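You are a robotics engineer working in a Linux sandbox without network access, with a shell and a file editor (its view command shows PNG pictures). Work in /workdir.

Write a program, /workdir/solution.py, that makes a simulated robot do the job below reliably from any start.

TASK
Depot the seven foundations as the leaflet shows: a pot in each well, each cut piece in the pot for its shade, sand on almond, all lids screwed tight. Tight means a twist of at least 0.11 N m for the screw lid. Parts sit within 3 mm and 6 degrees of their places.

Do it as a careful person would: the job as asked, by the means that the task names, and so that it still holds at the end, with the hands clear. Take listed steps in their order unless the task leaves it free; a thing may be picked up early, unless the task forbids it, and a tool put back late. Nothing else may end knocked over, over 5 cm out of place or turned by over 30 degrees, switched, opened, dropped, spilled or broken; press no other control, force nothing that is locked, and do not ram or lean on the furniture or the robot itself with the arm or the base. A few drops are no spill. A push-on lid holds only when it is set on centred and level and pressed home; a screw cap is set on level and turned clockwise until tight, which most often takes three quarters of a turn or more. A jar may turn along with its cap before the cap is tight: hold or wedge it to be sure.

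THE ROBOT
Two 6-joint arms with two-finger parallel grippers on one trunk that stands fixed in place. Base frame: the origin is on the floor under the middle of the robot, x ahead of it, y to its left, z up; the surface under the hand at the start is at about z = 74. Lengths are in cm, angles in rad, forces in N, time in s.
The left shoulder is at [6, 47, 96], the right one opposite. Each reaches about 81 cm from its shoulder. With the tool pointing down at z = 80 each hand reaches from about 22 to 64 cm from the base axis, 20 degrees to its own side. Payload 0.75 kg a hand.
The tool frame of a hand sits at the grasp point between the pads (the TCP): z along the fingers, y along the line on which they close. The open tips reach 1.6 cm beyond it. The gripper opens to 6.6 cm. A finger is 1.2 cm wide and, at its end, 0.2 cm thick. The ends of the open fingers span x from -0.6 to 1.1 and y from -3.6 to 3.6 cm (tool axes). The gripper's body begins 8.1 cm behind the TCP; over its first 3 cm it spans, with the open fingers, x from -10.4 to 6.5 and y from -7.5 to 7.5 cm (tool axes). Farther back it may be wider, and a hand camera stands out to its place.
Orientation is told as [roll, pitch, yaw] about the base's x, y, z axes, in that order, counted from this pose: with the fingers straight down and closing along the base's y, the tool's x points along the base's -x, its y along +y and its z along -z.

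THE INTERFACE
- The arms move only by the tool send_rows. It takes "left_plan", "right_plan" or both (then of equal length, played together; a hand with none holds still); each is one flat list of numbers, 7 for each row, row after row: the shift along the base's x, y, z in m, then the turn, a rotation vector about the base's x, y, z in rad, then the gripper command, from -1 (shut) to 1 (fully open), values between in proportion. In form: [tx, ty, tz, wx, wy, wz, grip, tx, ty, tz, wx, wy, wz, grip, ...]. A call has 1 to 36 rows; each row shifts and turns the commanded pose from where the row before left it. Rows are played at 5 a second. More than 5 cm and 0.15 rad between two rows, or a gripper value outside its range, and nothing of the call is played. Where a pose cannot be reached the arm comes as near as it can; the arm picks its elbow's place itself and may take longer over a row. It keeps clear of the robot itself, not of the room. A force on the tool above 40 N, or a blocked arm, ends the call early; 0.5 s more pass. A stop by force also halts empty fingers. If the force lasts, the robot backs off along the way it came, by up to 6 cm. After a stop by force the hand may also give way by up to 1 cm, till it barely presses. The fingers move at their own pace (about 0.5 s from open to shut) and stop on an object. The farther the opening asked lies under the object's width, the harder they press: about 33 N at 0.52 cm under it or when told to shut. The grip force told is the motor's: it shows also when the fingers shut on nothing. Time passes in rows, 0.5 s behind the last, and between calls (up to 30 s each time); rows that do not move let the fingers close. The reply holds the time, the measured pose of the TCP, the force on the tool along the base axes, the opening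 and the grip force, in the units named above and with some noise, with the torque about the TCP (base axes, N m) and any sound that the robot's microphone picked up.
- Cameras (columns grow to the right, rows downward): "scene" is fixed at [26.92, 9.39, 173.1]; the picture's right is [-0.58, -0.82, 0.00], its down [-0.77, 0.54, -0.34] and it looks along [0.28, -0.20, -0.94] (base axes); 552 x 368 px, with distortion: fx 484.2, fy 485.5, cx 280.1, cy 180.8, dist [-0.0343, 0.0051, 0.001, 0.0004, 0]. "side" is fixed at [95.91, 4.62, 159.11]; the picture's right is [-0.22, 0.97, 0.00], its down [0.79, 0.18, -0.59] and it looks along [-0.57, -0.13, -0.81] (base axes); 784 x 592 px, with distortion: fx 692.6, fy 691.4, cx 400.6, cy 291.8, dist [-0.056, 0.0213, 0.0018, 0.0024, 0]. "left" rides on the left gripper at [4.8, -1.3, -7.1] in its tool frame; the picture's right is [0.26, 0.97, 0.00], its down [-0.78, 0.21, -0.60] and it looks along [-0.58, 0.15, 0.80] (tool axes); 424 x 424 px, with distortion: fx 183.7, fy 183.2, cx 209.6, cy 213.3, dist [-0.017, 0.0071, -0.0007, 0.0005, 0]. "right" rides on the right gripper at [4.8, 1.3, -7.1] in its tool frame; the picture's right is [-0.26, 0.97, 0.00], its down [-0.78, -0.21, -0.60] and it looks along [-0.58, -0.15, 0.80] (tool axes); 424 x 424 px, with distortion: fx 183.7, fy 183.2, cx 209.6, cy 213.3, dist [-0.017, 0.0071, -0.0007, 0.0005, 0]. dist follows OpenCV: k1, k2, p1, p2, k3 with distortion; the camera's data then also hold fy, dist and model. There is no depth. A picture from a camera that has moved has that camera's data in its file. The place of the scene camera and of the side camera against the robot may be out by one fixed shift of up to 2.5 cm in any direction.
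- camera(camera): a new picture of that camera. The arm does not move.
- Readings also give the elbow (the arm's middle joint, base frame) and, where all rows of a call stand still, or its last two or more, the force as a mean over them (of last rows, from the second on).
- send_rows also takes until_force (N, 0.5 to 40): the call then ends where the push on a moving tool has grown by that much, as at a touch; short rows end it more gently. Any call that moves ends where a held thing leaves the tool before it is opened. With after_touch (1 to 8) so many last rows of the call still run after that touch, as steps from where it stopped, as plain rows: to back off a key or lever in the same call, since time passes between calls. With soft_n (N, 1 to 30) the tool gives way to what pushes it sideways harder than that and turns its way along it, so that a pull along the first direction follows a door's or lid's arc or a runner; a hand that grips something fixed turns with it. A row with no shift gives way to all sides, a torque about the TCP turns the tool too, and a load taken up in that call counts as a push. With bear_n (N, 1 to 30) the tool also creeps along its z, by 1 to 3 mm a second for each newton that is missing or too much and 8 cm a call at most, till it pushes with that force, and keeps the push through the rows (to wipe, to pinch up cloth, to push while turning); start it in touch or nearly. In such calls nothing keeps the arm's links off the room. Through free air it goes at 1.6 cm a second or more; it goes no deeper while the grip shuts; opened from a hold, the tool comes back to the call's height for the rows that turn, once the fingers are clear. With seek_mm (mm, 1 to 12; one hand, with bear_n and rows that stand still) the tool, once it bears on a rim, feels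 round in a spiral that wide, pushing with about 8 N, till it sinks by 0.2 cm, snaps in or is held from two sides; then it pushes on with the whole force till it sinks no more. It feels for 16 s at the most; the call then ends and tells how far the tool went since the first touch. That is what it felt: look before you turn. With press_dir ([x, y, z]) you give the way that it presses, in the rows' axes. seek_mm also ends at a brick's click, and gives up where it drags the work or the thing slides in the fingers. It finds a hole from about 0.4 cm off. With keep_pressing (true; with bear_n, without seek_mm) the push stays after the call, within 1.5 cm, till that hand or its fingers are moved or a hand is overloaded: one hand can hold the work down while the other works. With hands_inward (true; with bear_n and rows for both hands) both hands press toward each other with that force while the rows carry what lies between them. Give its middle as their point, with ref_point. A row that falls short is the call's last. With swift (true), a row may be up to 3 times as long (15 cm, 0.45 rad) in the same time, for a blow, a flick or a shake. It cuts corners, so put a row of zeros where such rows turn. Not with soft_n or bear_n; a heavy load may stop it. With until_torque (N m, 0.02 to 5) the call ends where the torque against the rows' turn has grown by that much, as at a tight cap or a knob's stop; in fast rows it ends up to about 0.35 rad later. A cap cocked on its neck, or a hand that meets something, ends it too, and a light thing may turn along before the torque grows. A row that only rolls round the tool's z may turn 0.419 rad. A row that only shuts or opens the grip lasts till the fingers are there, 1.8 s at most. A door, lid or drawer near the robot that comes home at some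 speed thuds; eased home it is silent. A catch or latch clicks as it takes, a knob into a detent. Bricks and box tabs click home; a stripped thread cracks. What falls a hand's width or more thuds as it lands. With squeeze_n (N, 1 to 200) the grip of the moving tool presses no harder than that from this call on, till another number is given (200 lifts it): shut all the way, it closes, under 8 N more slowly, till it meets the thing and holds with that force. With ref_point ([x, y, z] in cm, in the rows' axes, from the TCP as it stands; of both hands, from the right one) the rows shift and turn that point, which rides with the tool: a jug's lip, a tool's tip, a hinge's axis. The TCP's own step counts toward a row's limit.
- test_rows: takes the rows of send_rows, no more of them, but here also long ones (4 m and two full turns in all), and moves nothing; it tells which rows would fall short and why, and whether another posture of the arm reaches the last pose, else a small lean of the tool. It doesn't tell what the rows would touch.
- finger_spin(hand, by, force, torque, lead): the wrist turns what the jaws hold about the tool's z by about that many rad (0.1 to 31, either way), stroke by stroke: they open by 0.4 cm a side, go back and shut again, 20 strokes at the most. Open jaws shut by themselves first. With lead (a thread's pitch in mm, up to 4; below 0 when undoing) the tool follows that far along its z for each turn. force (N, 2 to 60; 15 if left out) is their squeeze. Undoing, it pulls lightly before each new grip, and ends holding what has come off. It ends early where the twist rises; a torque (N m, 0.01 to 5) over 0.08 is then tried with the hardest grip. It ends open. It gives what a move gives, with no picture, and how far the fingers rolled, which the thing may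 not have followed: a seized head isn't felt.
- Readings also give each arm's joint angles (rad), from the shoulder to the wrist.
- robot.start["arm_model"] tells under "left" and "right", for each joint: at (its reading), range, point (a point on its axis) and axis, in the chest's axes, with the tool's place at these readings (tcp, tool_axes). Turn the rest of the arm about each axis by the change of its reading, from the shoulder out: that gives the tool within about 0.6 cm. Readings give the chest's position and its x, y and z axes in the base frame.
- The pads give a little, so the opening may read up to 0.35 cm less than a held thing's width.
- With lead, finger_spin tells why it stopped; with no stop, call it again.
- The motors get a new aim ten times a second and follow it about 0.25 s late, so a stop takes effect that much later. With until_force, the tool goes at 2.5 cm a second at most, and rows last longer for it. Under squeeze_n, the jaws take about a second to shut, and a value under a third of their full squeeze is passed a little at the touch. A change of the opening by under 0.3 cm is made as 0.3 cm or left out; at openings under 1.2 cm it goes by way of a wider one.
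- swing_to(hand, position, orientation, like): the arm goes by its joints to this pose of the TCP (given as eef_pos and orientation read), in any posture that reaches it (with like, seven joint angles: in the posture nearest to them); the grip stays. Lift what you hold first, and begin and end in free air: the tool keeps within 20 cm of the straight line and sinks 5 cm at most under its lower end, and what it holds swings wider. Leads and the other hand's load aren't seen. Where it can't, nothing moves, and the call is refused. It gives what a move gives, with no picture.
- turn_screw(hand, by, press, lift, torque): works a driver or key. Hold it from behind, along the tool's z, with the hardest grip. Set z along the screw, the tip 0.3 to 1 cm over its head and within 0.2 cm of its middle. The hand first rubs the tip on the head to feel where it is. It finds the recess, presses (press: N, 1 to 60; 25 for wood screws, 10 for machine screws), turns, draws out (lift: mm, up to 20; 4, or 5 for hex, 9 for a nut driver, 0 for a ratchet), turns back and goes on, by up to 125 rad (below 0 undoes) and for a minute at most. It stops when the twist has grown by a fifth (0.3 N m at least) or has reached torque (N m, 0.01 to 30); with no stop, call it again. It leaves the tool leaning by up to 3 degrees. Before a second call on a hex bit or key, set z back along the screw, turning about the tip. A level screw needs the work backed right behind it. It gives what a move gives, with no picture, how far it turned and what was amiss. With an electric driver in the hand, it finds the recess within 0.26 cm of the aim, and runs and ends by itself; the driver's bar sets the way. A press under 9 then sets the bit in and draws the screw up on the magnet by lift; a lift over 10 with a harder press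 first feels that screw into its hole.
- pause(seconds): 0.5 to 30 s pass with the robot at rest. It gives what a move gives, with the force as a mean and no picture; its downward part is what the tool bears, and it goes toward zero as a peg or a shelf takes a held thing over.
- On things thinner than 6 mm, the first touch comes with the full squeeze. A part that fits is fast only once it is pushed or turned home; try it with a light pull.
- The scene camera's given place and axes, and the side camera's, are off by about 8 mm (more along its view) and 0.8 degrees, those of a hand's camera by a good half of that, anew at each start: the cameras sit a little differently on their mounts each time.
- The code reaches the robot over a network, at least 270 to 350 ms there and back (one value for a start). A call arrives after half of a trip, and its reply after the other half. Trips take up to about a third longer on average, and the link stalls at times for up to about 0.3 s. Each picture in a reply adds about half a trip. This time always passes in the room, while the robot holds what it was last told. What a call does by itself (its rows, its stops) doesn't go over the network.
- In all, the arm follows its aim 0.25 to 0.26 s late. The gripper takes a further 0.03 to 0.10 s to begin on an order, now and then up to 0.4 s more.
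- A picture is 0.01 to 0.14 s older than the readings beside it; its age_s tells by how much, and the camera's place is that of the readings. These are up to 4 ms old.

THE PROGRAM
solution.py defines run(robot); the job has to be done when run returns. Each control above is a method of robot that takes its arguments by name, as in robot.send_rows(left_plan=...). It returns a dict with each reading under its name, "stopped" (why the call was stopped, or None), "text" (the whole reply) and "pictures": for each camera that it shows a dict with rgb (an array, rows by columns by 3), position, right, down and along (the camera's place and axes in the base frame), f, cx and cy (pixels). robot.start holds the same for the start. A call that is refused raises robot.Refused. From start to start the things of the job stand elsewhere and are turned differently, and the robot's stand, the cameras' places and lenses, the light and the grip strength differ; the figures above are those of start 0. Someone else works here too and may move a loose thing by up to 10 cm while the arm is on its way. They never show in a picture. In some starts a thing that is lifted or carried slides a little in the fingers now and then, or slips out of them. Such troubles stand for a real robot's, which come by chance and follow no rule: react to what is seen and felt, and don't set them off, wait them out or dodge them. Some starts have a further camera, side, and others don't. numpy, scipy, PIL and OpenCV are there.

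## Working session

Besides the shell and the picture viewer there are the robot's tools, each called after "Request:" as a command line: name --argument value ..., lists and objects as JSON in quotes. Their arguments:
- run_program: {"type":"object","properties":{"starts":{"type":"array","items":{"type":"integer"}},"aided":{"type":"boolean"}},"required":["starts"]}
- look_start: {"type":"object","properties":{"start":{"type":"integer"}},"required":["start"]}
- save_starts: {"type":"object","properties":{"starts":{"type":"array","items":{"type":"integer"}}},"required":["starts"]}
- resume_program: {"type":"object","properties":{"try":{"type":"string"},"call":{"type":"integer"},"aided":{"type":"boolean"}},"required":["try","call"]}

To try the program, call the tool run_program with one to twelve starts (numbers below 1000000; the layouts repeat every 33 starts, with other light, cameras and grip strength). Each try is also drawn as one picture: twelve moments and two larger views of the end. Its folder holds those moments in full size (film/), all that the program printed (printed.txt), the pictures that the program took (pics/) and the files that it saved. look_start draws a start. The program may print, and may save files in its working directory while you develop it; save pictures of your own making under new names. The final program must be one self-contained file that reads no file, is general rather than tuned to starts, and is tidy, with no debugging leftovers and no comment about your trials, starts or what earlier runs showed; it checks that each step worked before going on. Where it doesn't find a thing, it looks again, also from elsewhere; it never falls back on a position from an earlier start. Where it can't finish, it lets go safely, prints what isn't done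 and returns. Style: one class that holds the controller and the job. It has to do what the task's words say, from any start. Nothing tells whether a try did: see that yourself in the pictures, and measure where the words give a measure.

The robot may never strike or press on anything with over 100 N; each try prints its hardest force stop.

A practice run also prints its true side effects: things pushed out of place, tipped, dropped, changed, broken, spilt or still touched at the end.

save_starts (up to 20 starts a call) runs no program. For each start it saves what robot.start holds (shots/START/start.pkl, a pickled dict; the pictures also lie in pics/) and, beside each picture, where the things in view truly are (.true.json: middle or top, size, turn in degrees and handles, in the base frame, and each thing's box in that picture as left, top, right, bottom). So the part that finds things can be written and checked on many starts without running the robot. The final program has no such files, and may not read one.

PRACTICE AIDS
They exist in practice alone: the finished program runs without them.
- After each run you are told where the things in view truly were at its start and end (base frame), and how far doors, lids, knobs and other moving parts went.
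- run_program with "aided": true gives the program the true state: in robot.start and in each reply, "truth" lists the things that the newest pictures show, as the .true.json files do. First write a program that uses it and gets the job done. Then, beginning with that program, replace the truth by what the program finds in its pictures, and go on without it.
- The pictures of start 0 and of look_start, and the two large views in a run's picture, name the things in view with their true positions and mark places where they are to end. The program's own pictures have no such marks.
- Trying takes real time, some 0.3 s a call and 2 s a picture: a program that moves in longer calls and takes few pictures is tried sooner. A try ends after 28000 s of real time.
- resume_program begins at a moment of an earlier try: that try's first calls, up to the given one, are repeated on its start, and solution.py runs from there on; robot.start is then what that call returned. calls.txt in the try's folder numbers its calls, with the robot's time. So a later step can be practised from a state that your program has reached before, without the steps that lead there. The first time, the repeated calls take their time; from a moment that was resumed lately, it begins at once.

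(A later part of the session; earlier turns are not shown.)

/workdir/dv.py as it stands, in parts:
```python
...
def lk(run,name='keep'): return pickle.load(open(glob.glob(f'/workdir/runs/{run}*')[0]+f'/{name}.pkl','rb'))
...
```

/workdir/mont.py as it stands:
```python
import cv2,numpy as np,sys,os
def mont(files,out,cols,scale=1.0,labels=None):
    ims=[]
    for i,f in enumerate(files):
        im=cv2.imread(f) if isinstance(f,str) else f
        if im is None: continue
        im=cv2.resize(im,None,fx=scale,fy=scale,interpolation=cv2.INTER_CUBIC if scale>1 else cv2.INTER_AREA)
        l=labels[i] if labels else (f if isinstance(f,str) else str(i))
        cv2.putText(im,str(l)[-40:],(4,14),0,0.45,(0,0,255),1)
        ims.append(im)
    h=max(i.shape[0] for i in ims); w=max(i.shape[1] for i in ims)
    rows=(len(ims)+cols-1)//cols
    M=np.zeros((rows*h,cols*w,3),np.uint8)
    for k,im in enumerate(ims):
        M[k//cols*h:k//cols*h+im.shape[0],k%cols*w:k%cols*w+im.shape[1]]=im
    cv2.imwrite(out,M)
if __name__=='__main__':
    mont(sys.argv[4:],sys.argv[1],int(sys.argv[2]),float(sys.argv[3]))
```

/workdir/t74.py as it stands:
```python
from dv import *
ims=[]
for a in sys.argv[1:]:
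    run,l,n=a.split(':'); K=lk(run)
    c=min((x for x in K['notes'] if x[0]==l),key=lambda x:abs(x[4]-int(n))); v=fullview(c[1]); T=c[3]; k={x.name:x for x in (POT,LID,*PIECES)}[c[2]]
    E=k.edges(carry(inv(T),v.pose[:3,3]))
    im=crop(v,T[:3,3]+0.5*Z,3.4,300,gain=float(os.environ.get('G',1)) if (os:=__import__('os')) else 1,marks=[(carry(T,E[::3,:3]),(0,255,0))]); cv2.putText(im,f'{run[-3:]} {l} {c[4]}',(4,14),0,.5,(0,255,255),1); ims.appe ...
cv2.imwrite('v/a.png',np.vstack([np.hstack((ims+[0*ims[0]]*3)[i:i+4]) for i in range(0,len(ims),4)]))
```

```bash
cd /workdir; grep -v "^   \(hold\|let go\|grip\|under\|feel\|at\|   slid\|   touch\|   [0-9]\|   release\|sight\|piece\)" runs/040*/out.txt | awk '/call 2523/{f=1} f' | cut -c1-130 | head -50; python t74.py 040:sight:475 040:sight:501 040:hold:520 040:hold:700 040:sight:2525 040:sight:2613 040:hold:2700 040:feel:2620; python - <<'E'
from dv import *
K=lk('040')
for n in K['notes']:
    if n[0]=='sight' and n[4] in range(470,830) or n[0]=='sight' and 2520<n[4]<2620:
        print(n[4],[(t['centre'],t['tilt']) for t in n[1].truth if 'lid' in t['name']])
E
```

```text
pick lid right -28 [ -4.8 -24.3  74.9] call 2523
pick lid right -28 [-8.6  2.9 74.8] call 2611
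   hover [-0.04  0.05  0.04 -0.    0.   -0.  ] tries 140 call 2771
   hover [-0.03 -0.03 -0.1  -0.01 -0.    0.01] tries 51 call 2832
   rest 1.25 [-0.03  0.11 -0.26  0.01 -0.  ] TRUE 0,-1
REDO [ 0.45 -0.14]
      lid 0.62 [ 0.05  0.03  0.25 -0.01  0.  ] TRUE 0,-1
      pull 0 0.05 0.04 [7.8, 7.4, -4.0]
      pull 1 0.12 0.03 [2.4, 2.0, -4.6]
pick lid right -28 [-8.6  3.  74.8] call 2859
   hover [-0.01 -0.06 -0.11 -0.    0.01 -0.01] tries 30 call 2911
   rest 1.3 [ 0.03  0.11 -0.26 -0.01  0.02] TRUE 0,-1
=== RESULT True 2916
relay [-8.7  0.  74.8] -28.0 0.0
pick lid right 6 [ 11.8 -28.1  74.7] call 2916
pick lid right -28 [-8.7 -0.2 74.8] call 2932
=== DROP -3 [-5.09 -3.03 80.74] 2938
    truly [([-9.4, -3.0, 75.3], 180), ([-1.4, -0.1, 77.4], 0), ([-0.1, 3.3, 78.1], 14)]
LOST lid held [-5.83 -3.45 82.81] 0.0 call 2941
search lid right [-5.11 -3.02 80.77]
found lid [-9.4 -3.1 74.8] 0 2.74
found lid [-1.  0. 76.] 0 2.05
relay [-12.3   4.5  74.8] None 0.0
pick lid right 12 [-1.  0. 76.] call 2952
   replan
relay [-12.3   4.5  74.8] None 0.0
pick lid right 12 [-1.1  0.6 76. ] call 2954
   replan
pick lid right -25 [-1.3  0.3 76. ] call 2956
   replan
pick lid right -25 [-1.4 -0.3 76. ] call 2959
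   hover [-0.03  0.01 -0.1   0.    0.01  0.  ] tries 53 call 3030
   rest 1.82 [-0.02  0.02 -0.58  0.01  0.01] TRUE 0,1
=== RESULT True 3035
   strokes left 21 0.9 call 3035
      lid 1.08 [ 0.18 -0.17  0.45 -0.01  0.01] TRUE 0,1
      lid 0.96 [ 0.18  0.12  0.26  0.03 -0.01] TRUE 0,0
      lid 0.99 [0.04 0.14 0.44 0.05 0.02] TRUE 0,0
      lid 0.95 [ 0.11  0.1   0.43 -0.01  0.02] TRUE 0,0
      lid 1.04 [0.12 0.16 0.11 0.   0.  ] TRUE -1,1
      lid 0.93 [ 0.06  0.11  0.1  -0.03  0.01] TRUE 0,1
   screwed 1.21 -0.03 False TRUE 0,1 call 3210
   strokes left 21 0.9 call 3210
      lid 1.09 [0.06 0.12 0.48 0.04 0.02] TRUE 0,1
   screwed 1.16 -0.04 False TRUE 0,1 call 3240
   strokes left 21 0.9 call 3240
      lid 0.88 [ 0.07  0.08  0.47 -0.    0.03] TRUE 0,1
   screwed 1.0 0.25 False TRUE 0,0 call 3284
      lid 1.06 [-0.05 -0.22  0.27  0.03  0.03] TRUE 0,0
      pull 0 -0.03 0.04 [9.0, -7.6, -2.9]
477 [([59.9, -33.8, 75.1], 17), ([50.0, -29.8, 75.3], 0), ([43.2, -29.8, 75.3], 0)]
501 [([59.9, -33.8, 75.1], 17), ([50.0, -29.8, 75.3], 0), ([43.2, -29.8, 75.3], 0)]
823 [([59.9, -33.8, 75.1], 17), ([50.0, -29.8, 75.3], 0), ([43.2, -29.8, 75.3], 0)]
2526 [([60.1, -33.9, 75.0], 16), ([46.9, -5.4, 77.8], 12), ([43.2, -29.8, 75.3], 0)]
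2615 [([60.1, -33.9, 75.0], 16), ([47.0, -5.4, 77.8], 12), ([39.4, -2.5, 75.3], 0)]
```

View /workdir/v/a.png

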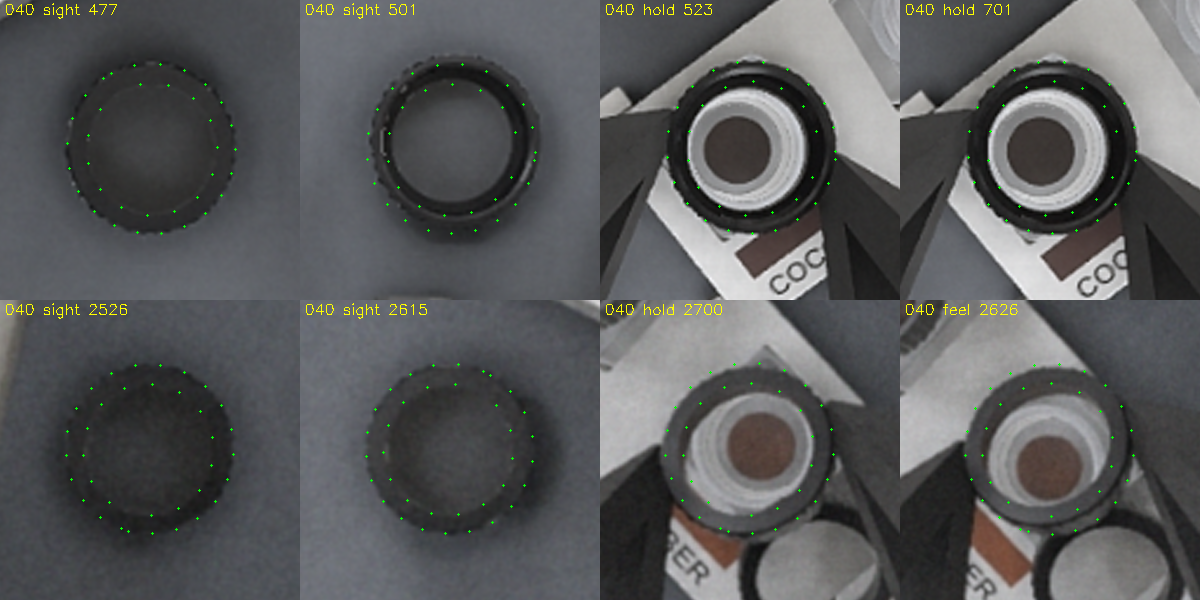

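```bash
cd /workdir; grep -v "^   \(hold\|let go\|grip\|under\|feel\|at\|   slid\|   touch\|   [0-9]\|   release\|sight\|piece\|   lid\)" runs/040*/out.txt | awk '/call 3284/{f=1} f' | cut -c1-110 | head -24; python t74.py 040:rest:3040 040:rest:3210 040:sight:3330 040:rest:3030; cd runs/040*; ls
```

```text
   screwed 1.0 0.25 False TRUE 0,0 call 3284
      pull 0 -0.03 0.04 [9.0, -7.6, -2.9]
      pull 1 -0.04 0.03 [8.5, -7.4, -3.8]
pick lid left -28 [-8.8  9.  74.8] call 3299
   hover [-0.04  0.17 -0.02  0.01  0.01 -0.  ] tries 140 call 3460
   hover [-0.09  0.14 -0.08 -0.    0.01  0.  ] tries 27 call 3497
   rest 1.62 [-0.01  0.11 -0.78  0.01 -0.01] TRUE -1,0
   strokes left 21 0.9 call 3502
   screwed 0.92 0.31 False TRUE 0,1 call 3661
      pull 0 -0.08 0.04 [7.9, -7.6, -1.6]
      pull 1 -0.05 0.03 [1.4, -0.6, -3.6]
pick lid left -28 [-8.7  9.  74.8] call 3676
   hover [-0.06  0.26 -0.03  0.01  0.    0.  ] tries 140 call 3836
   hover [-0.02 -0.09 -0.06 -0.    0.01  0.01] tries 140 call 3986
pick lid left -28 [-8.6  9.  74.8] call 4000
   hover [-0.1  -0.01 -0.05  0.    0.    0.  ] tries 140 call 4160
   hover [-0.01 -0.03 -0.05  0.   -0.   -0.  ] tries 140 call 4310
pick lid left -28 [-8.6  8.9 74.8] call 4324
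   hover [ 0.01  0.08 -0.03  0.01  0.   -0.  ] tries 140 call 4485
   hover [-0.04  0.15 -0.02 -0.    0.01  0.02] tries 140 call 4635
=== TIGHT False
calls.txt
film
film.png
keep.pkl
log.pkl
out.txt
pics
printed.txt
solution.py
```

View /workdir/v/a.png

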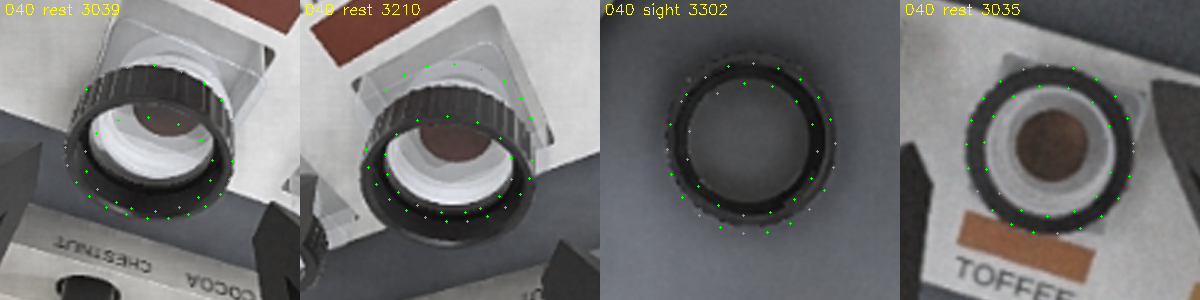

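```bash
cd /workdir; ls; cat mk.sh; wc -l src/*.py; cat src/d_job.py
```

```text
all_truth.pkl
ba.pkl
ba2.pkl
cache.py
cam.py
dv.py
e10.py
e11.py
e12.py
e13.py
e14.py
e15.py
e16.py
e17.py
e18.py
e19.py
e2.py
e20.py
e21.py
e22.py
e23.py
e24.py
e25.py
e26.py
e27.py
e3.py
e4.py
e5.py
e6.py
e7.py
e8.py
e9.py
ed.py
edge.py
exbase.py
fix.py
kin.py
lay.pkl
lg.sh
lids.pkl
lidsights.pkl
mk.sh
mock.py
mont.py
mount.pkl
mounts.pkl
p1.py
p2.py
p3.py
pics
plot.py
pots.pkl
rows.pkl
runs
shots
solution.py
src
src_bak1
src_bak2
src_bak3
src_bak4
src_bak5
src_bak6
src_bak7
start0
summ.py
t1.py
t10.py
t100.py
t101.py
t102.py
t103.py
t104.py
t105.py
t106.py
t107.py
t108.py
t109.py
t11.py
t110.py
t111.py
t112.py
t113.py
t114.py
t115.py
t116.py
t117.py
t118.py
t119.py
t12.py
t120.py
t121.py
t122.py
t123.py
t124.py
t13.py
t14.py
t15.py
t16.py
t17.py
t18.py
t19.py
t2.py
t20.py
t21.py
t22.py
t23.py
t24.py
t25.py
t26.py
t27.py
t28.py
t29.py
t3.py
t30.py
t31.py
t32.py
t33.py
t34.py
t35.py
t36.py
t37.py
t38.py
t39.py
t4.py
t40.py
t41.py
t42.py
t43.py
t44.py
t45.py
t46.py
t47.py
t48.py
t49.py
t5.py
t50.py
t51.py
t52.py
t53.py
t54.py
t55.py
t56.py
t57.py
t58.py
t59.py
t6.py
t60.py
t61.py
t62.py
t63.py
t64.py
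t65.py
t66.py
t67.py
t68.py
t69.py
t7.py
t70.py
t71.py
t72.py
t73.py
t74.py
t75.py
t76.py
t77.py
t78.py
t8.py
t80.py
t81.py
t82.py
t83.py
t84.py
t85.py
t86.py
t87.py
t88.py
t89.py
t9.py
t90.py
t91.py
t92.py
t93.py
t94.py
t95.py
t96.py
t97.py
t98.py
t99.py
tl.py
tr.py
tt.py
up.py
v
#!/bin/bash
# usage: mk.sh main.py [RUN LABEL] -> practice build (optionally with embedded checkpoint state)
cd /workdir; cat src/a_geo.py src/b_*.py src/c_*.py src/d_*.py $1 src/z_rec.py 2>/dev/null > solution.py
if [ -n "$2" ]; then python - <<P
import pickle,glob,zlib,base64
d=glob.glob('/workdir/runs/$2*')[0]; c=pickle.load(open(d+'/keep.pkl','rb'))['ckpt']['$3']
open('solution.py','a').write('STATE=%r\n'%base64.b64encode(zlib.compress(pickle.dumps(c))).decode()); print('resume',d,'call',c[0])
P
fi
python -c "import ast;ast.parse(open('/workdir/solution.py').read())"; wc -l solution.py
   417 src/a_geo.py
   325 src/b_obj.py
   368 src/c_ctl.py
   729 src/d_job.py
    54 src/z_rec.py
  1893 total

    # ------------------------------------------------------------ finding things

    def of_kind(self, kind):
        return [thing for thing in self.things if thing.kind is kind]

    def missing(self, kind):
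        return len(self.of_kind(kind)) < kind.count

    def discover(self, views, kind, near=None):
        """Add what the views show of a kind and is not yet known.  A lost pot may have fallen right into a well."""
        for well in self.wells:
            if kind is POT and near is not None and self.missing(POT) and self.holds_pot(views, well):
                self.things.append(well.pot)
        known = [STICK_HULL + (STICK_X, y, 0) for y in STICK_Y] + [hull_of(thing.kind, thing.pose) for thing in self.things]
        for fit in detect([hide(view, known, 1) for view in views], kind, near):
            gaps = [norm(thing.pose[:2, 3] - fit.pose[:2, 3]) - 0.35 * (thing.kind.width + kind.width) for thing in self.things]
            if self.missing(kind) and min(gaps) > 0:
                self.things.append(Record(kind=kind, pose=fit.pose, loose=True))
                print("found", kind.name, fit.pose[:3, 3].round(1), round(np.degrees(tilt_of(fit.pose))), round(fit.score, 2))  #DBG

    def vantages(self, arm, point):
        """Poses from which the hand camera sees the table about a point."""
        facing = self.bearing(arm, point)
        for ahead, yaw in ((-6, 0), (0, 0.9), (6, 0), (0, -0.9)):
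            spot = point + turn(facing * Z) @ (ahead * X)
            tool = self.within_reach(arm, pose((*spot[:2], 91), pointing(facing + yaw, 0)))
            if self.reaches(arm, tool, REACH + 1) and self.room(carry(tool, hand_points(OPEN))) > 1.5:
                yield tool

    def tour(self, arm, targets):
        self.take_turn(arm)
        views = []
        for target in targets:
            self.travel(arm, target, width=OPEN)
            views.append(self.look(arm))
            self.note("tour", views[-1])  #DBG
        return views

    def search(self, kind, near=None):
        """Look for missing things of a kind: about the given place, then over the whole table."""
        tours = [] if near is None else [(self.active, near)]
        for arm in sorted(self.arms, key=lambda arm: arm is not self.active):
            side = 1 if arm is self.left else -1
            tours += [(arm, np.array([x, side * y, MAT_Z])) for x, y in ((-14, 8), (-8, 30), (14, 32), (2, 11))]
        for arm, point in tours:
            views = self.tour(arm, self.vantages(arm, point)) if self.missing(kind) else []
            if views:
                print("search", kind.name, arm.name, point)  #DBG
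                self.discover(views, kind, point)
            if views and point is not near and self.missing(kind):
                self.discover(views, kind)

    def prepare(self):
        """Find the fixture, calibrate both arms and find the pots and the lids."""
        tours = [self.calibrate(arm) for arm in self.arms] if self.find_fixture() else [[]]
        if not all(tours):
            return False
        for view in sum(tours, []): self.note("survey", view)  #DBG
        for kind in (POT, LID):
            self.discover(sum(tours, []), kind)
        for kind in (POT, LID):
            self.search(kind)
        return True

    # ------------------------------------------------------------ planning

    @staticmethod
    def bearing(arm, point):
        return np.arctan2(point[1] - arm.base[1, 3], point[0] - arm.base[0, 3])

    def stretch(self, arm, tool):
        return norm(wrist_of(forward(self.joints(arm, tool))))

    def comfort(self, arm, tool, opening, ignore, reach=REACH):
        """How well the hand fits into this pose, or None if it does not."""
        if any((np.abs(twist_between(tool, failed)) < (1, 1, 1, 0.3, 0.3, 0.3)).all() for failed in self.failed_grips):
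            return None
        if not (self.reaches(arm, tool, reach - 0.4) and self.reaches(arm, shifted(tool, 3.5 * Z))):
            return None
        hand = carry(tool, hand_points(opening))
        room, headroom = self.room(hand, ignore), self.headroom(hand)
        if room < 0.25 or headroom < 0.03:
            return None
        spin, strain = self.joints(arm, tool)[5], max(self.stretch(arm, tool) - STEADY_REACH, 0)
        return min(room, 1.2) + 3 * min(headroom, 0.4) - abs(np.sin(spin)) - 0.3 * abs(spin) - 0.6 * strain

    def stance(self, arm, kind, frame, lean, opening, ignore, reach=REACH):
        """The best yaw of the hand about a thing in this pose, or None."""
        options = [(self.comfort(arm, frame @ grip_pose(kind, yaw, lean), opening, ignore, reach), yaw) for yaw in kind.turns]
        return max((option for option in options if option[0] is not None), default=(None, None))[1]

    def plan(self, arm, thing, start, goal, leans, reach, ignore):
        """The easiest way for the arm to take the thing from the start to the goal, or None.

        Its effort grows with the lean's place in the list and with the arm's stretch at the start.
        """
        kind, plans = thing.kind, []
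        for rank, lean in enumerate(leans):
            give = self.stance(arm, kind, goal, lean, kind.width + 0.8, [thing, *ignore], reach)
            take = None if give is None else self.stance(arm, kind, start, lean, kind.width + 1.4, [thing])
            if take is not None:
                strain = max(self.stretch(arm, start @ grip_pose(kind, take, lean)) - FIRM_REACH + 0.5, 0)
                effort = rank + 2 * strain
                plans.append(Record(arm=arm, thing=thing, lean=lean, yaw=take, skew=np.eye(4), relay=False, effort=effort,
                                    cost=effort + self.stretch(arm, goal @ grip_pose(kind, give, lean)) / 3,
                                    goal=goal @ pose(rotation=turn((give - take) * Z))))
                if not strain:
                    break
        return min(plans, key=lambda plan: plan.cost, default=None)

    def best_plan(self, thing, start, goal, fine=False, ignore=()):
        """The easier plan of the two arms.  Fine work is done with the camera overhead and the arm well bent."""
        leans, reach = (OVERHEAD, STEADY_REACH if thing.kind is LID else REACH) if fine else (UPRIGHT, REACH)
        plans = [self.plan(arm, thing, start, goal, leans, reach, ignore) for arm in self.arms]
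        return min(filter(None, plans), key=lambda plan: plan.cost, default=None)

    def free_spots(self, thing):
        """Free places on the mat in front of the palette, those best reached by both arms first."""
        spots = [np.array([x, y, MAT_Z]) for x in (-12.3, -10.5, -8.7) for y in np.arange(-24, 24.1, 1.5)]
        spots = [spot for spot in spots if self.room(spot[None] + 0.5 * Z, [thing]) > 4.2]
        return sorted(spots, key=lambda spot: max(norm(spot - arm.base[:3, 3]) for arm in self.arms))

    def relay_plan(self, thing, goal, fine, ignore):
        """A plan to set the thing down where it can be taken on to the goal.  Its cost is the larger of the two.

        A pot that cannot be gripped squarely is gripped askew; the closing fingers turn it.
        """
        plans = []
        for skew in (pose(rotation=turn(angle * Z)) for angle in ((0, 0.35, -0.35) if thing.kind is POT else (0,))):
            for spot in self.free_spots(thing)[:24:3]:
                first = self.best_plan(thing, thing.pose @ skew, pose(spot, turn(np.pi / 4 * Z)))
                second = first and self.best_plan(thing, first.goal, goal, fine, ignore)
                if second:
                    plans.append((first.cost + second.cost, altered(first, cost=max(first.cost, second.cost), skew=skew, relay=True)))
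            if plans:
                return min(plans, key=lambda option: option[0])[1]
        return None

    def choose(self, thing, goal, ignore):
        """The direct plan, unless it is much easier to set the thing down on the way and grip it anew."""
        fine = thing.kind is not POT
        plan = self.best_plan(thing, thing.pose, goal, fine, ignore)
        aslant = fine and tilt_of(thing.pose) > 0.06
        if plan is None or aslant or plan.effort > 8.5:
            relay = self.relay_plan(thing, goal, fine, ignore)
            if relay and (plan is None or aslant or relay.cost < plan.cost - 2.5):
                print("relay", relay.goal[:3, 3], plan and np.degrees(plan.lean), relay.skew[1, 0])  #DBG
                return relay
        return plan

    def fetch(self, kind, goal, side, ignore=()):
        """Take up a loose thing in a grip that suits the goal: one that lies on the palette, or the farthest to the given side."""
        if not any(thing.loose for thing in self.of_kind(kind)):
            self.search(kind)
        loose = sorted((thing for thing in self.of_kind(kind) if thing.loose),
                       key=lambda thing: (not over_palette(thing.pose[:3, 3]), -side * thing.pose[1, 3]))
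        for thing in loose:
            for _ in range(4):
                plan = self.choose(thing, goal, ignore)
                if plan is None:
                    break
                if self.pick(plan):
                    if not plan.relay:
                        return plan
                    self.put_down(plan.arm, plan.goal)
        raise self.Lost(loose[0] if loose else None)

    # ------------------------------------------------------------ taking and letting go

    def sight(self, arm, thing):
        """Measure a thing that lies right before the hand.  A piece on its stick is a landmark instead."""
        kind, view = thing.kind, self.look(arm)
        if on_stick(thing):
            fit = refine(view, kind, thing.pose, spread(0.25, 1e-3), 0.4, self.tool(arm)[:3, 3])
        else:
            fit = measure([view], kind, thing.pose[:3, 3], 0.8)
        print("   sight", round(fit.score, 2), fit.pose[:3, 3] - thing.pose[:3, 3], view.fit.matched)  #DBG
        self.note("sight", view, kind, fit.pose)  #DBG
        if fit.score < kind.clear:
            raise self.Lost(thing)
        if on_stick(thing):
            self.correct(arm, fit, slack=LANDMARK_SLACK)
        else:
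            change = yaw_of(thing.pose) - yaw_of(fit.pose)
            change = np.round(change / (np.pi / 2)) * np.pi / 2 if kind is POT else change
            thing.pose = fit.pose @ pose(rotation=turn(change * Z))

    def close(self, arm, kind):
        """Shut the fingers gently while the arm stays as it is.  Returns whether they hold such a thing."""
        self.play(arm, [arm.q], then=0, hold=1, free=False, squeeze_n=kind.squeeze)
        for _ in range(3):
            if arm.reply[arm.name + "_grip_force"] < 0.5 * kind.squeeze:
                self.play(arm, [], hold=2, free=False)
        return -0.3 < arm.width - kind.width < 0.12

    def pick(self, plan):
        """Grip the thing and lift it.  Returns False if the grip fails or, seen from near by, does not suit."""
        arm, thing, kind = plan.arm, plan.thing, plan.thing.kind
        print("pick", kind.name, arm.name, round(np.degrees(plan.lean)), thing.pose[:3, 3].round(1), "call", self.robot.n)  #DBG
        grip, tilt = plan.skew @ grip_pose(kind, plan.yaw, plan.lean), tilt_of(thing.pose)
        self.take_turn(arm)
        self.travel(arm, shifted(thing.pose @ grip, (kind.height + 1.3) * Z), width=kind.width + 2.9)
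        self.sight(arm, thing)
        tool = thing.pose @ grip
        if tilt_of(thing.pose) > tilt + 0.1 or self.comfort(arm, tool, kind.width + 1.4, [thing], REACH + 0.4) is None:
            print("   replan")  #DBG
            return False
        descent = self.line(arm, [shifted(tool, (kind.height - kind.grip_height + 0.6) * Z), tool], 1.5)
        self.play(arm, [arm.q] * 3 + descent, width=kind.width + 1.4, hold=2)
        arrived = norm(twist_between(self.tool(arm), tool)[:3]) < 0.7
        if arrived:
            self.settle(arm, tool, 0.1, 0.1, 0.02)
        if not (arrived and self.close(arm, kind)):
            print("   NO GRIP", arrived, arm.width, twist_between(self.tool(arm), tool)[:3])  #DBG
            self.failed_grips.append(tool)
            self.back_off(arm, kind.width)
            return False
        print("   grip", arm.width, arm.reply[arm.name + "_grip_force"], twist_between(self.tool(arm), tool)[:3], round(self.stretch(arm, tool), 1))  #DBG
        arm.held, arm.hold = thing, inv(self.tool(arm)) @ thing.pose @ plan.skew
        arm.hold[1, 3] -= middle_of(kind, arm.hold)[1]
        arm.grasp = arm.hold
        self.move(arm, shifted(self.tool(arm), 2.0 * Z), hold=2)
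        if kind is POT:
            self.check_hold(arm)
        return True

    def check_hold(self, arm, view=None):
        """Measure how the held thing sits in the fingers."""
        view, kind = view or self.look(arm), arm.held.kind
        grasp = self.tool(arm) @ arm.grasp
        doubt = spread(0.15, 0.03) if kind is POT else spread((0.15, 0.15, 0.005), 0.002)
< truncated lines 445-656 >
...ell.pot, *well.pieces])
        arm, piece = plan.arm, plan.thing
        self.bring(arm, shifted(plan.goal, 0.2 * Z), 1.6)
        for height in (0.7, 0.0):
            self.check_hold(arm)
            goal = pose((*well.pot.pose[:2, 3], rim), plan.goal[:3, :3])
            tool = goal @ inv(arm.hold)
            hand = carry(tool, hand_points(kind.width))
            tool = shifted(tool, (rim + 0.25 + height - hand[norm(hand - goal[:3, 3], axis=1) < 4, 2].min()) * Z)
            self.move(arm, tool, step=0.7, hold=2)
        n = self.robot.n  #DBG
        rest = self.ease(arm, (tool @ arm.hold)[:3, 3], 0.05, (-0.15, 0.15), 30)
        self.note("drop", self.hand_view(arm), kind, self.held_pose(arm), goal)  #DBG
        print("   at", twist_between(goal, self.held_pose(arm)), "tries", self.robot.n - n - 1, "call", self.robot.n)  #DBG
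        self.let_go(arm, rest)
        self.note_placed(arm, piece, well)

    def place_piece(self, kind, well):
        if not any(piece.kind is kind for piece in well.pieces):
            self.drop_piece(kind, well)
        self.centre(well)
        return True

    # ------------------------------------------------------------ lids

    def find_lid(self, view, guess):
        """Fit a lid that sits on its pot."""
        fit = refine(view, LID, guess, spread((0.1, 0.1, 0.2), 0.03), 0.4)
        self.note("rest", view, LID, fit.pose, guess)  #DBG
        return fit

    def find_under(self, view, lid_pose, piece):
        """Fit the piece that shows through a lid's window."""
        window = hide(altered(view, hidden=0 * view.hidden), [carry(lid_pose, LID_WINDOW[0] * 0.9 + LID_HEIGHT * Z)], 0)
        fit = find_face([altered(view, hidden=1 - window.hidden)], piece.kind, piece.pose)
        print("   under", round(fit.share, 2), fit.matched, fit.twist[:2])  #DBG
        return fit

    def aim_lid(self, arm, well):
        """Measure the held lid and, by the piece under it, the pot.  Returns where to let the lid's foot go."""
        view = self.hand_view(arm)
        self.check_hold(arm, view)
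        fit = self.find_under(view, self.held_pose(arm), well.pieces[-1])
        shift = fit.twist[:3] * (1, 1, 0)
        if fit.share > 0.62 and fit.matched > 17 and norm((well.pot.pose - well.pose)[:3, 3] + shift) < 0.33:
            for thing in (well.pot, *well.pieces):
                thing.pose = shifted(thing.pose, shift)
        return well.pot.pose[:3, 3] + (POT_HEIGHT - 0.14) * Z

    def feel_rim(self, arm, top):
        """Rest the held lid on the rim, well off its middle, to learn how low it hangs.  Returns whether that is as expected."""
        tool = shifted(top, 0.5 * self.tool(arm)[:3, 1]) @ inv(arm.hold)
        self.move(arm, shifted(tool, 0.6 * Z), step=0.7, hold=2)
        for depth in (0.3, 0.5, 0.7):
            self.move(arm, shifted(tool, -depth * Z), step=0.3, hold=2, free=False)
            height = self.held_pose(arm)[2, 3] - top[2, 3]
            if height > 0.2 - depth:
                break
        print("   feel", depth, round(height, 3), arm.reply[arm.name + "_ft_force"])  #DBG
        self.note("feel", self.hand_view(arm), LID, self.held_pose(arm), top)  #DBG
        if abs(height) < 0.45:
            arm.grasp = arm.hold = inv(self.tool(arm)) @ shifted(self.held_pose(arm), -(height + GIVE) * Z)
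        self.move(arm, shifted(self.tool(arm), 0.7 * Z), step=0.7, hold=2)
        return abs(height) < 0.45

    def hover(self, arm, well, top):
        """Centre the held lid and bring its skirt just over the neck.  Returns the joints at rest there, or None."""
        for _ in range(2):
            self.check_hold(arm)
            if not self.feel_rim(arm, top):
                break
            for height in (0.8, 0.35):
                goal = self.aim_lid(arm, well)
                self.move(arm, pose(goal + height * Z, top[:3, :3]) @ inv(arm.hold), step=0.7, hold=2)
            n = self.robot.n  #DBG
            rest = self.ease(arm, goal, 0.06, (-0.4, 0.06), 120, partial(self.aim_lid, arm, well))
            print("   hover", twist_between(top, self.held_pose(arm)), "tries", self.robot.n - n, "call", self.robot.n)  #DBG
            if rest is not None:
                return rest
            self.move(arm, shifted(top, 1.6 * Z) @ inv(arm.hold), hold=2)
        return None

    def place_lid(self, well):
        """Let a lid settle on the thread by itself.  If that shifts the piece, take the lid off again."""
        rim, piece = shifted(well.pose, POT_HEIGHT * Z), well.pieces[-1]
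        plan = self.fetch(LID, shifted(rim, -LID_START * Z), 1, [well.pot, *well.pieces])
        arm, lid = plan.arm, plan.thing
        top = pose((*well.pot.pose[:2, 3], rim[2, 3]), plan.goal[:3, :3])
        self.bring(arm, top, 1.6)
        rest = self.hover(arm, well, top)
        if rest is None:
            self.set_aside(arm)
            self.centre(well)
            return False
        self.note("hover", self.hand_view(arm), LID, self.held_pose(arm), top)  #DBG
        self.let_go(arm, rest, 2.0)
        view = self.look(arm)
        fit = self.find_lid(view, shifted(top, -LID_START * Z))
        print("   rest", round(fit.score, 2), twist_between(top, fit.pose)[:5], self.offsets(well))  #DBG
        if fit.score < LID.clear:
            raise self.Lost(lid)
        self.note_placed(arm, lid, well)
        lid.pose[:2, 3] = fit.pose[:2, 3]
        under = self.find_under(view, lid.pose, piece)
        well.set_ons += 1
        if well.set_ons > 3 or under.matched > 8 and norm((under.pose - lid.pose)[:2, 3]) < 0.21:
            return True
        print("REDO", (under.pose - lid.pose)[:2, 3])  #DBG
        if not self.take_off(well):
            return True
        self.centre(well)
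        return False

    def stroke_plan(self, well):
        """The arm, lean and half angle of the longest easy turning stroke on this well's lid."""
        options, ignore = [], [well.lid, well.pot, *well.pieces]
        for arm, lean in itertools.product(self.arms, np.radians(np.arange(0, 43, 3))):
            facing = self.bearing(arm, well.pose[:3, 3])
            for half in np.arange(0.3, 1.85, 0.15):
                ends = [well.lid.pose @ grip_pose(LID, facing + side * half, lean) for side in (1, -1)]
                if any(self.comfort(arm, end, LID.width + 1.2, ignore, FIRM_REACH) is None for end in ends):
                    break
                options.append(Record(arm=arm, thing=well.lid, lean=lean, half=half, facing=facing))
        return max(options, key=lambda option: np.log(option.half) - 3 * option.lean, default=None)

    def lid_grip(self, plan, yaw, height=0.0):
        return shifted(plan.thing.pose, height * Z) @ grip_pose(LID, plan.facing + yaw, plan.lean)

    def grip_lid(self, plan, well, yaw):
        """From just above it, close the fingers on a lid that sits on its pot."""
        arm, lid = plan.arm, well.lid
        fit = self.find_lid(self.look(arm), lid.pose)
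        print("      lid", round(fit.score, 2), twist_between(lid.pose, fit.pose)[:5], self.offsets(well))  #DBG
        if fit.score < LID.clear - 0.2:
            well.lid, well.turned = None, 0.0
            raise self.Lost(lid)
        if fit.score > LID.clear:
            lid.pose[:2, 3] = well.pose[:2, 3] + np.clip(fit.pose[:2, 3] - well.pose[:2, 3], -0.07, 0.07)
        self.move(arm, self.lid_grip(plan, yaw), hold=2)
        self.settle(arm, self.lid_grip(plan, yaw), 0.06, 0.12, 0.02)
        if not self.close(arm, LID):
            raise self.Lost(None)
        arm.hold = inv(self.tool(arm)) @ lid.pose
        arm.hold[1, 3] -= middle_of(LID, arm.hold)[1]
        arm.grasp = arm.hold

    @staticmethod
    def twist(arm):
        """The torque about the vertical, as the last joint feels it."""
        axis = forward(arm.q)[:3, 2]
        return abs(np.dot(arm.reply[arm.name + "_moment"], axis) / axis[2])

    def pull_off(self, arm, lid):
        """Twist a lid against its thread's start, which wedges the pot in its well, and pull.  Returns whether it came off."""
        for count in range(10):
            target = nudge(lid.pose, np.r_[0.12 * count * Z, (0.2 + 0.04 * count) * Z])
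            self.play(arm, [self.joints(arm, target @ inv(arm.hold))], hold=1, free=False)
            rise = self.held_pose(arm)[2, 3] - lid.pose[2, 3]
            print("      pull", count, round(rise, 2), round(self.twist(arm), 2), arm.reply[arm.name + "_ft_force"])  #DBG
            if count and self.twist(arm) < TIGHT:
                return True
            if rise > 0.45:
                break
        self.move(arm, shifted(self.tool(arm), -(rise + 0.2) * Z), step=0.5, hold=1, free=False)
        return False

    def take_off(self, well):
        """Undo a lid that has only been set on, and put it aside.  Returns whether it came off."""
        plan = self.stroke_plan(well)
        if not plan:
            return False
        arm, lid = plan.arm, well.lid
        self.take_turn(arm)
        self.travel(arm, self.lid_grip(plan, -0.3, 1.6), width=LID.width + 1.2)
        self.grip_lid(plan, well, -0.3)
        self.move(arm, shifted(self.tool(arm), -0.2 * Z), hold=1, free=False)
        if not any(self.pull_off(arm, lid) for _ in range(3)):
            self.release(arm, well)
            self.move(arm, shifted(self.tool(arm), 2.0 * Z), hold=2)
            return False
        arm.held, lid.loose, well.lid, well.turned = lid, True, None, 0.0
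        self.set_aside(arm)
        return True

    def stroke(self, arm, well, angle):
        """Press the gripped lid down and turn it clockwise by the angle, in small steps near the thread's end.

        Returns the angle turned, which is less if the lid has become tight.
        """
        lid, turned = well.lid, 0.0
        while turned < angle - 0.05 and not well.tight:
            step = min(angle - turned, np.clip(FREE_TURN - well.turned, 0.15, 0.9))
            lid.pose[2, 3] = well.pose[2, 3] + POT_HEIGHT - min(LID_START + LID_PITCH * (well.turned + step) / (2 * np.pi), LID_END)
            axis = np.r_[well.pose[:2, 3], lid.pose[2, 3] - 0.3]
            yaws = -np.linspace(turned, turned + step, int(step / 0.12) + 3)[1:]
            self.play(arm, [self.joints(arm, pose(axis, turn(yaw * Z)) @ inv(arm.hold)) for yaw in yaws],
                      hold=1, free=False, until_torque=0.3)
            turned, well.turned = turned + step, well.turned + step
            well.twists.append(self.twist(arm))
            error = self.held_pose(arm)[:3, 3] - axis - 0.3 * Z
            print(f"      {well.turned:.2f}:{well.twists[-1]:.2f}", error, np.round(arm.reply[arm.name + "_ft_force"]), arm.width)  #DBG
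            if arm.reply["stopped"] or norm(error) > 0.5 or arm.width < LID.width - 0.4:
                well.tight = "torque" in (arm.reply["stopped"] or "") and well.turned > FREE_TURN
                break
            well.tight = well.twists[-1] > 2 * TIGHT or min(well.twists[-3:]) > 1.5 * TIGHT
        return turned

    def release(self, arm, well):
        """Let the pot stand free in its well before the fingers open, so that it does not jump."""
        goal = np.r_[well.pose[:2, 3], min(self.held_pose(arm)[2, 3], well.lid.pose[2, 3])]
        n = self.robot.n  #DBG
        rest = self.ease(arm, goal, 0.06, (-0.1, 0.1), 20)
        print("      release", self.robot.n - n, self.held_pose(arm)[:3, 3] - goal)  #DBG
        self.play(arm, [arm.q if rest is None else rest], width=LID.width + 1.2, hold=1, free=False, lead=False)

    def tighten(self, well):
        """Turn the lid, stroke by stroke, until the twist is well over that asked for."""
        plan = self.stroke_plan(well)
        if not plan:
            return False
        arm = plan.arm
        print("   strokes", arm.name, round(np.degrees(plan.lean)), round(plan.half, 2), "call", self.robot.n)  #DBG
        self.take_turn(arm)
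        self.travel(arm, self.lid_grip(plan, plan.half, 1.6), width=LID.width + 1.2)
        while True:
            self.grip_lid(plan, well, plan.half)
            yaw = plan.half - self.stroke(arm, well, 2 * plan.half)
            self.release(arm, well)
            if well.tight or well.turned > 2 * FREE_TURN:
                break
            yaws = np.linspace(yaw, plan.half, int((plan.half - yaw) / 0.14) + 2)
            self.play(arm, [self.joints(arm, self.lid_grip(plan, yaw, 0.3)) for yaw in yaws], hold=2)
        self.move(arm, shifted(self.tool(arm), 2.0 * Z), hold=2)
        self.travel(arm, self.lid_grip(plan, 0, 2.2))
        fit = self.find_lid(self.look(arm), well.lid.pose)
        gap = fit.pose[2, 3] - (well.pose[2, 3] + POT_HEIGHT - LID_END)
        print("   screwed", round(fit.score, 2), round(gap, 2), well.tight, self.offsets(well), "call", self.robot.n)  #DBG
        if gap > 0.2 and not well.tight:
            self.take_off(well)
        well.tight = well.tight and gap < 0.2
        return well.tight

    def close_pot(self, well):
        return bool(well.lid or self.place_lid(well)) and self.tighten(well)

    # ------------------------------------------------------------ the job

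    def attempt(self, step, *arguments):
        """Do one step of the job, several times over if need be.  Returns whether it worked."""
        for _ in range(7):
            try:
                trouble, self.trouble = self.trouble, None
                if trouble:
                    self.recover(*trouble.args)
                if step(*arguments):
                    return True
            except self.Lost as lost:
                self.trouble = lost
        return False

    def clear_hands(self):
        for arm in sorted(self.arms, key=lambda arm: arm is not self.active):
            self.park(arm)
        return True

    def undone(self, well):
        """What remains to be done at a well."""
        steps = [("pot", well.pot), *((kind.name, k < len(well.pieces)) for k, kind in enumerate(well.due)),
                 ("lid", well.lid), ("tightening", well.tight)]
        return [name for name, done in steps if not done]

    def work(self):
        if self.attempt(self.prepare):
            self.checkpoint("ready")  #DBG
            for well in reversed(self.wells):
                self.attempt(self.place_pot, well)
            self.checkpoint("pots")  #DBG
            filled = [well for well in self.wells
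                      if well.pot and all(self.attempt(self.place_piece, kind, well) for kind in well.due)]
            self.checkpoint("pieces")  #DBG
            for well in filled:
                self.attempt(self.close_pot, well)
                self.checkpoint(f"lid{well.pose[1, 3]:.0f}")  #DBG
            self.attempt(self.clear_hands)
        remains = [f"{well.shade} well: {', '.join(self.undone(well))}" for well in self.wells if self.undone(well)]
        print("Not done - " + "; ".join(remains) if remains else "All seven pieces are in their pots and all lids are tight.")
```

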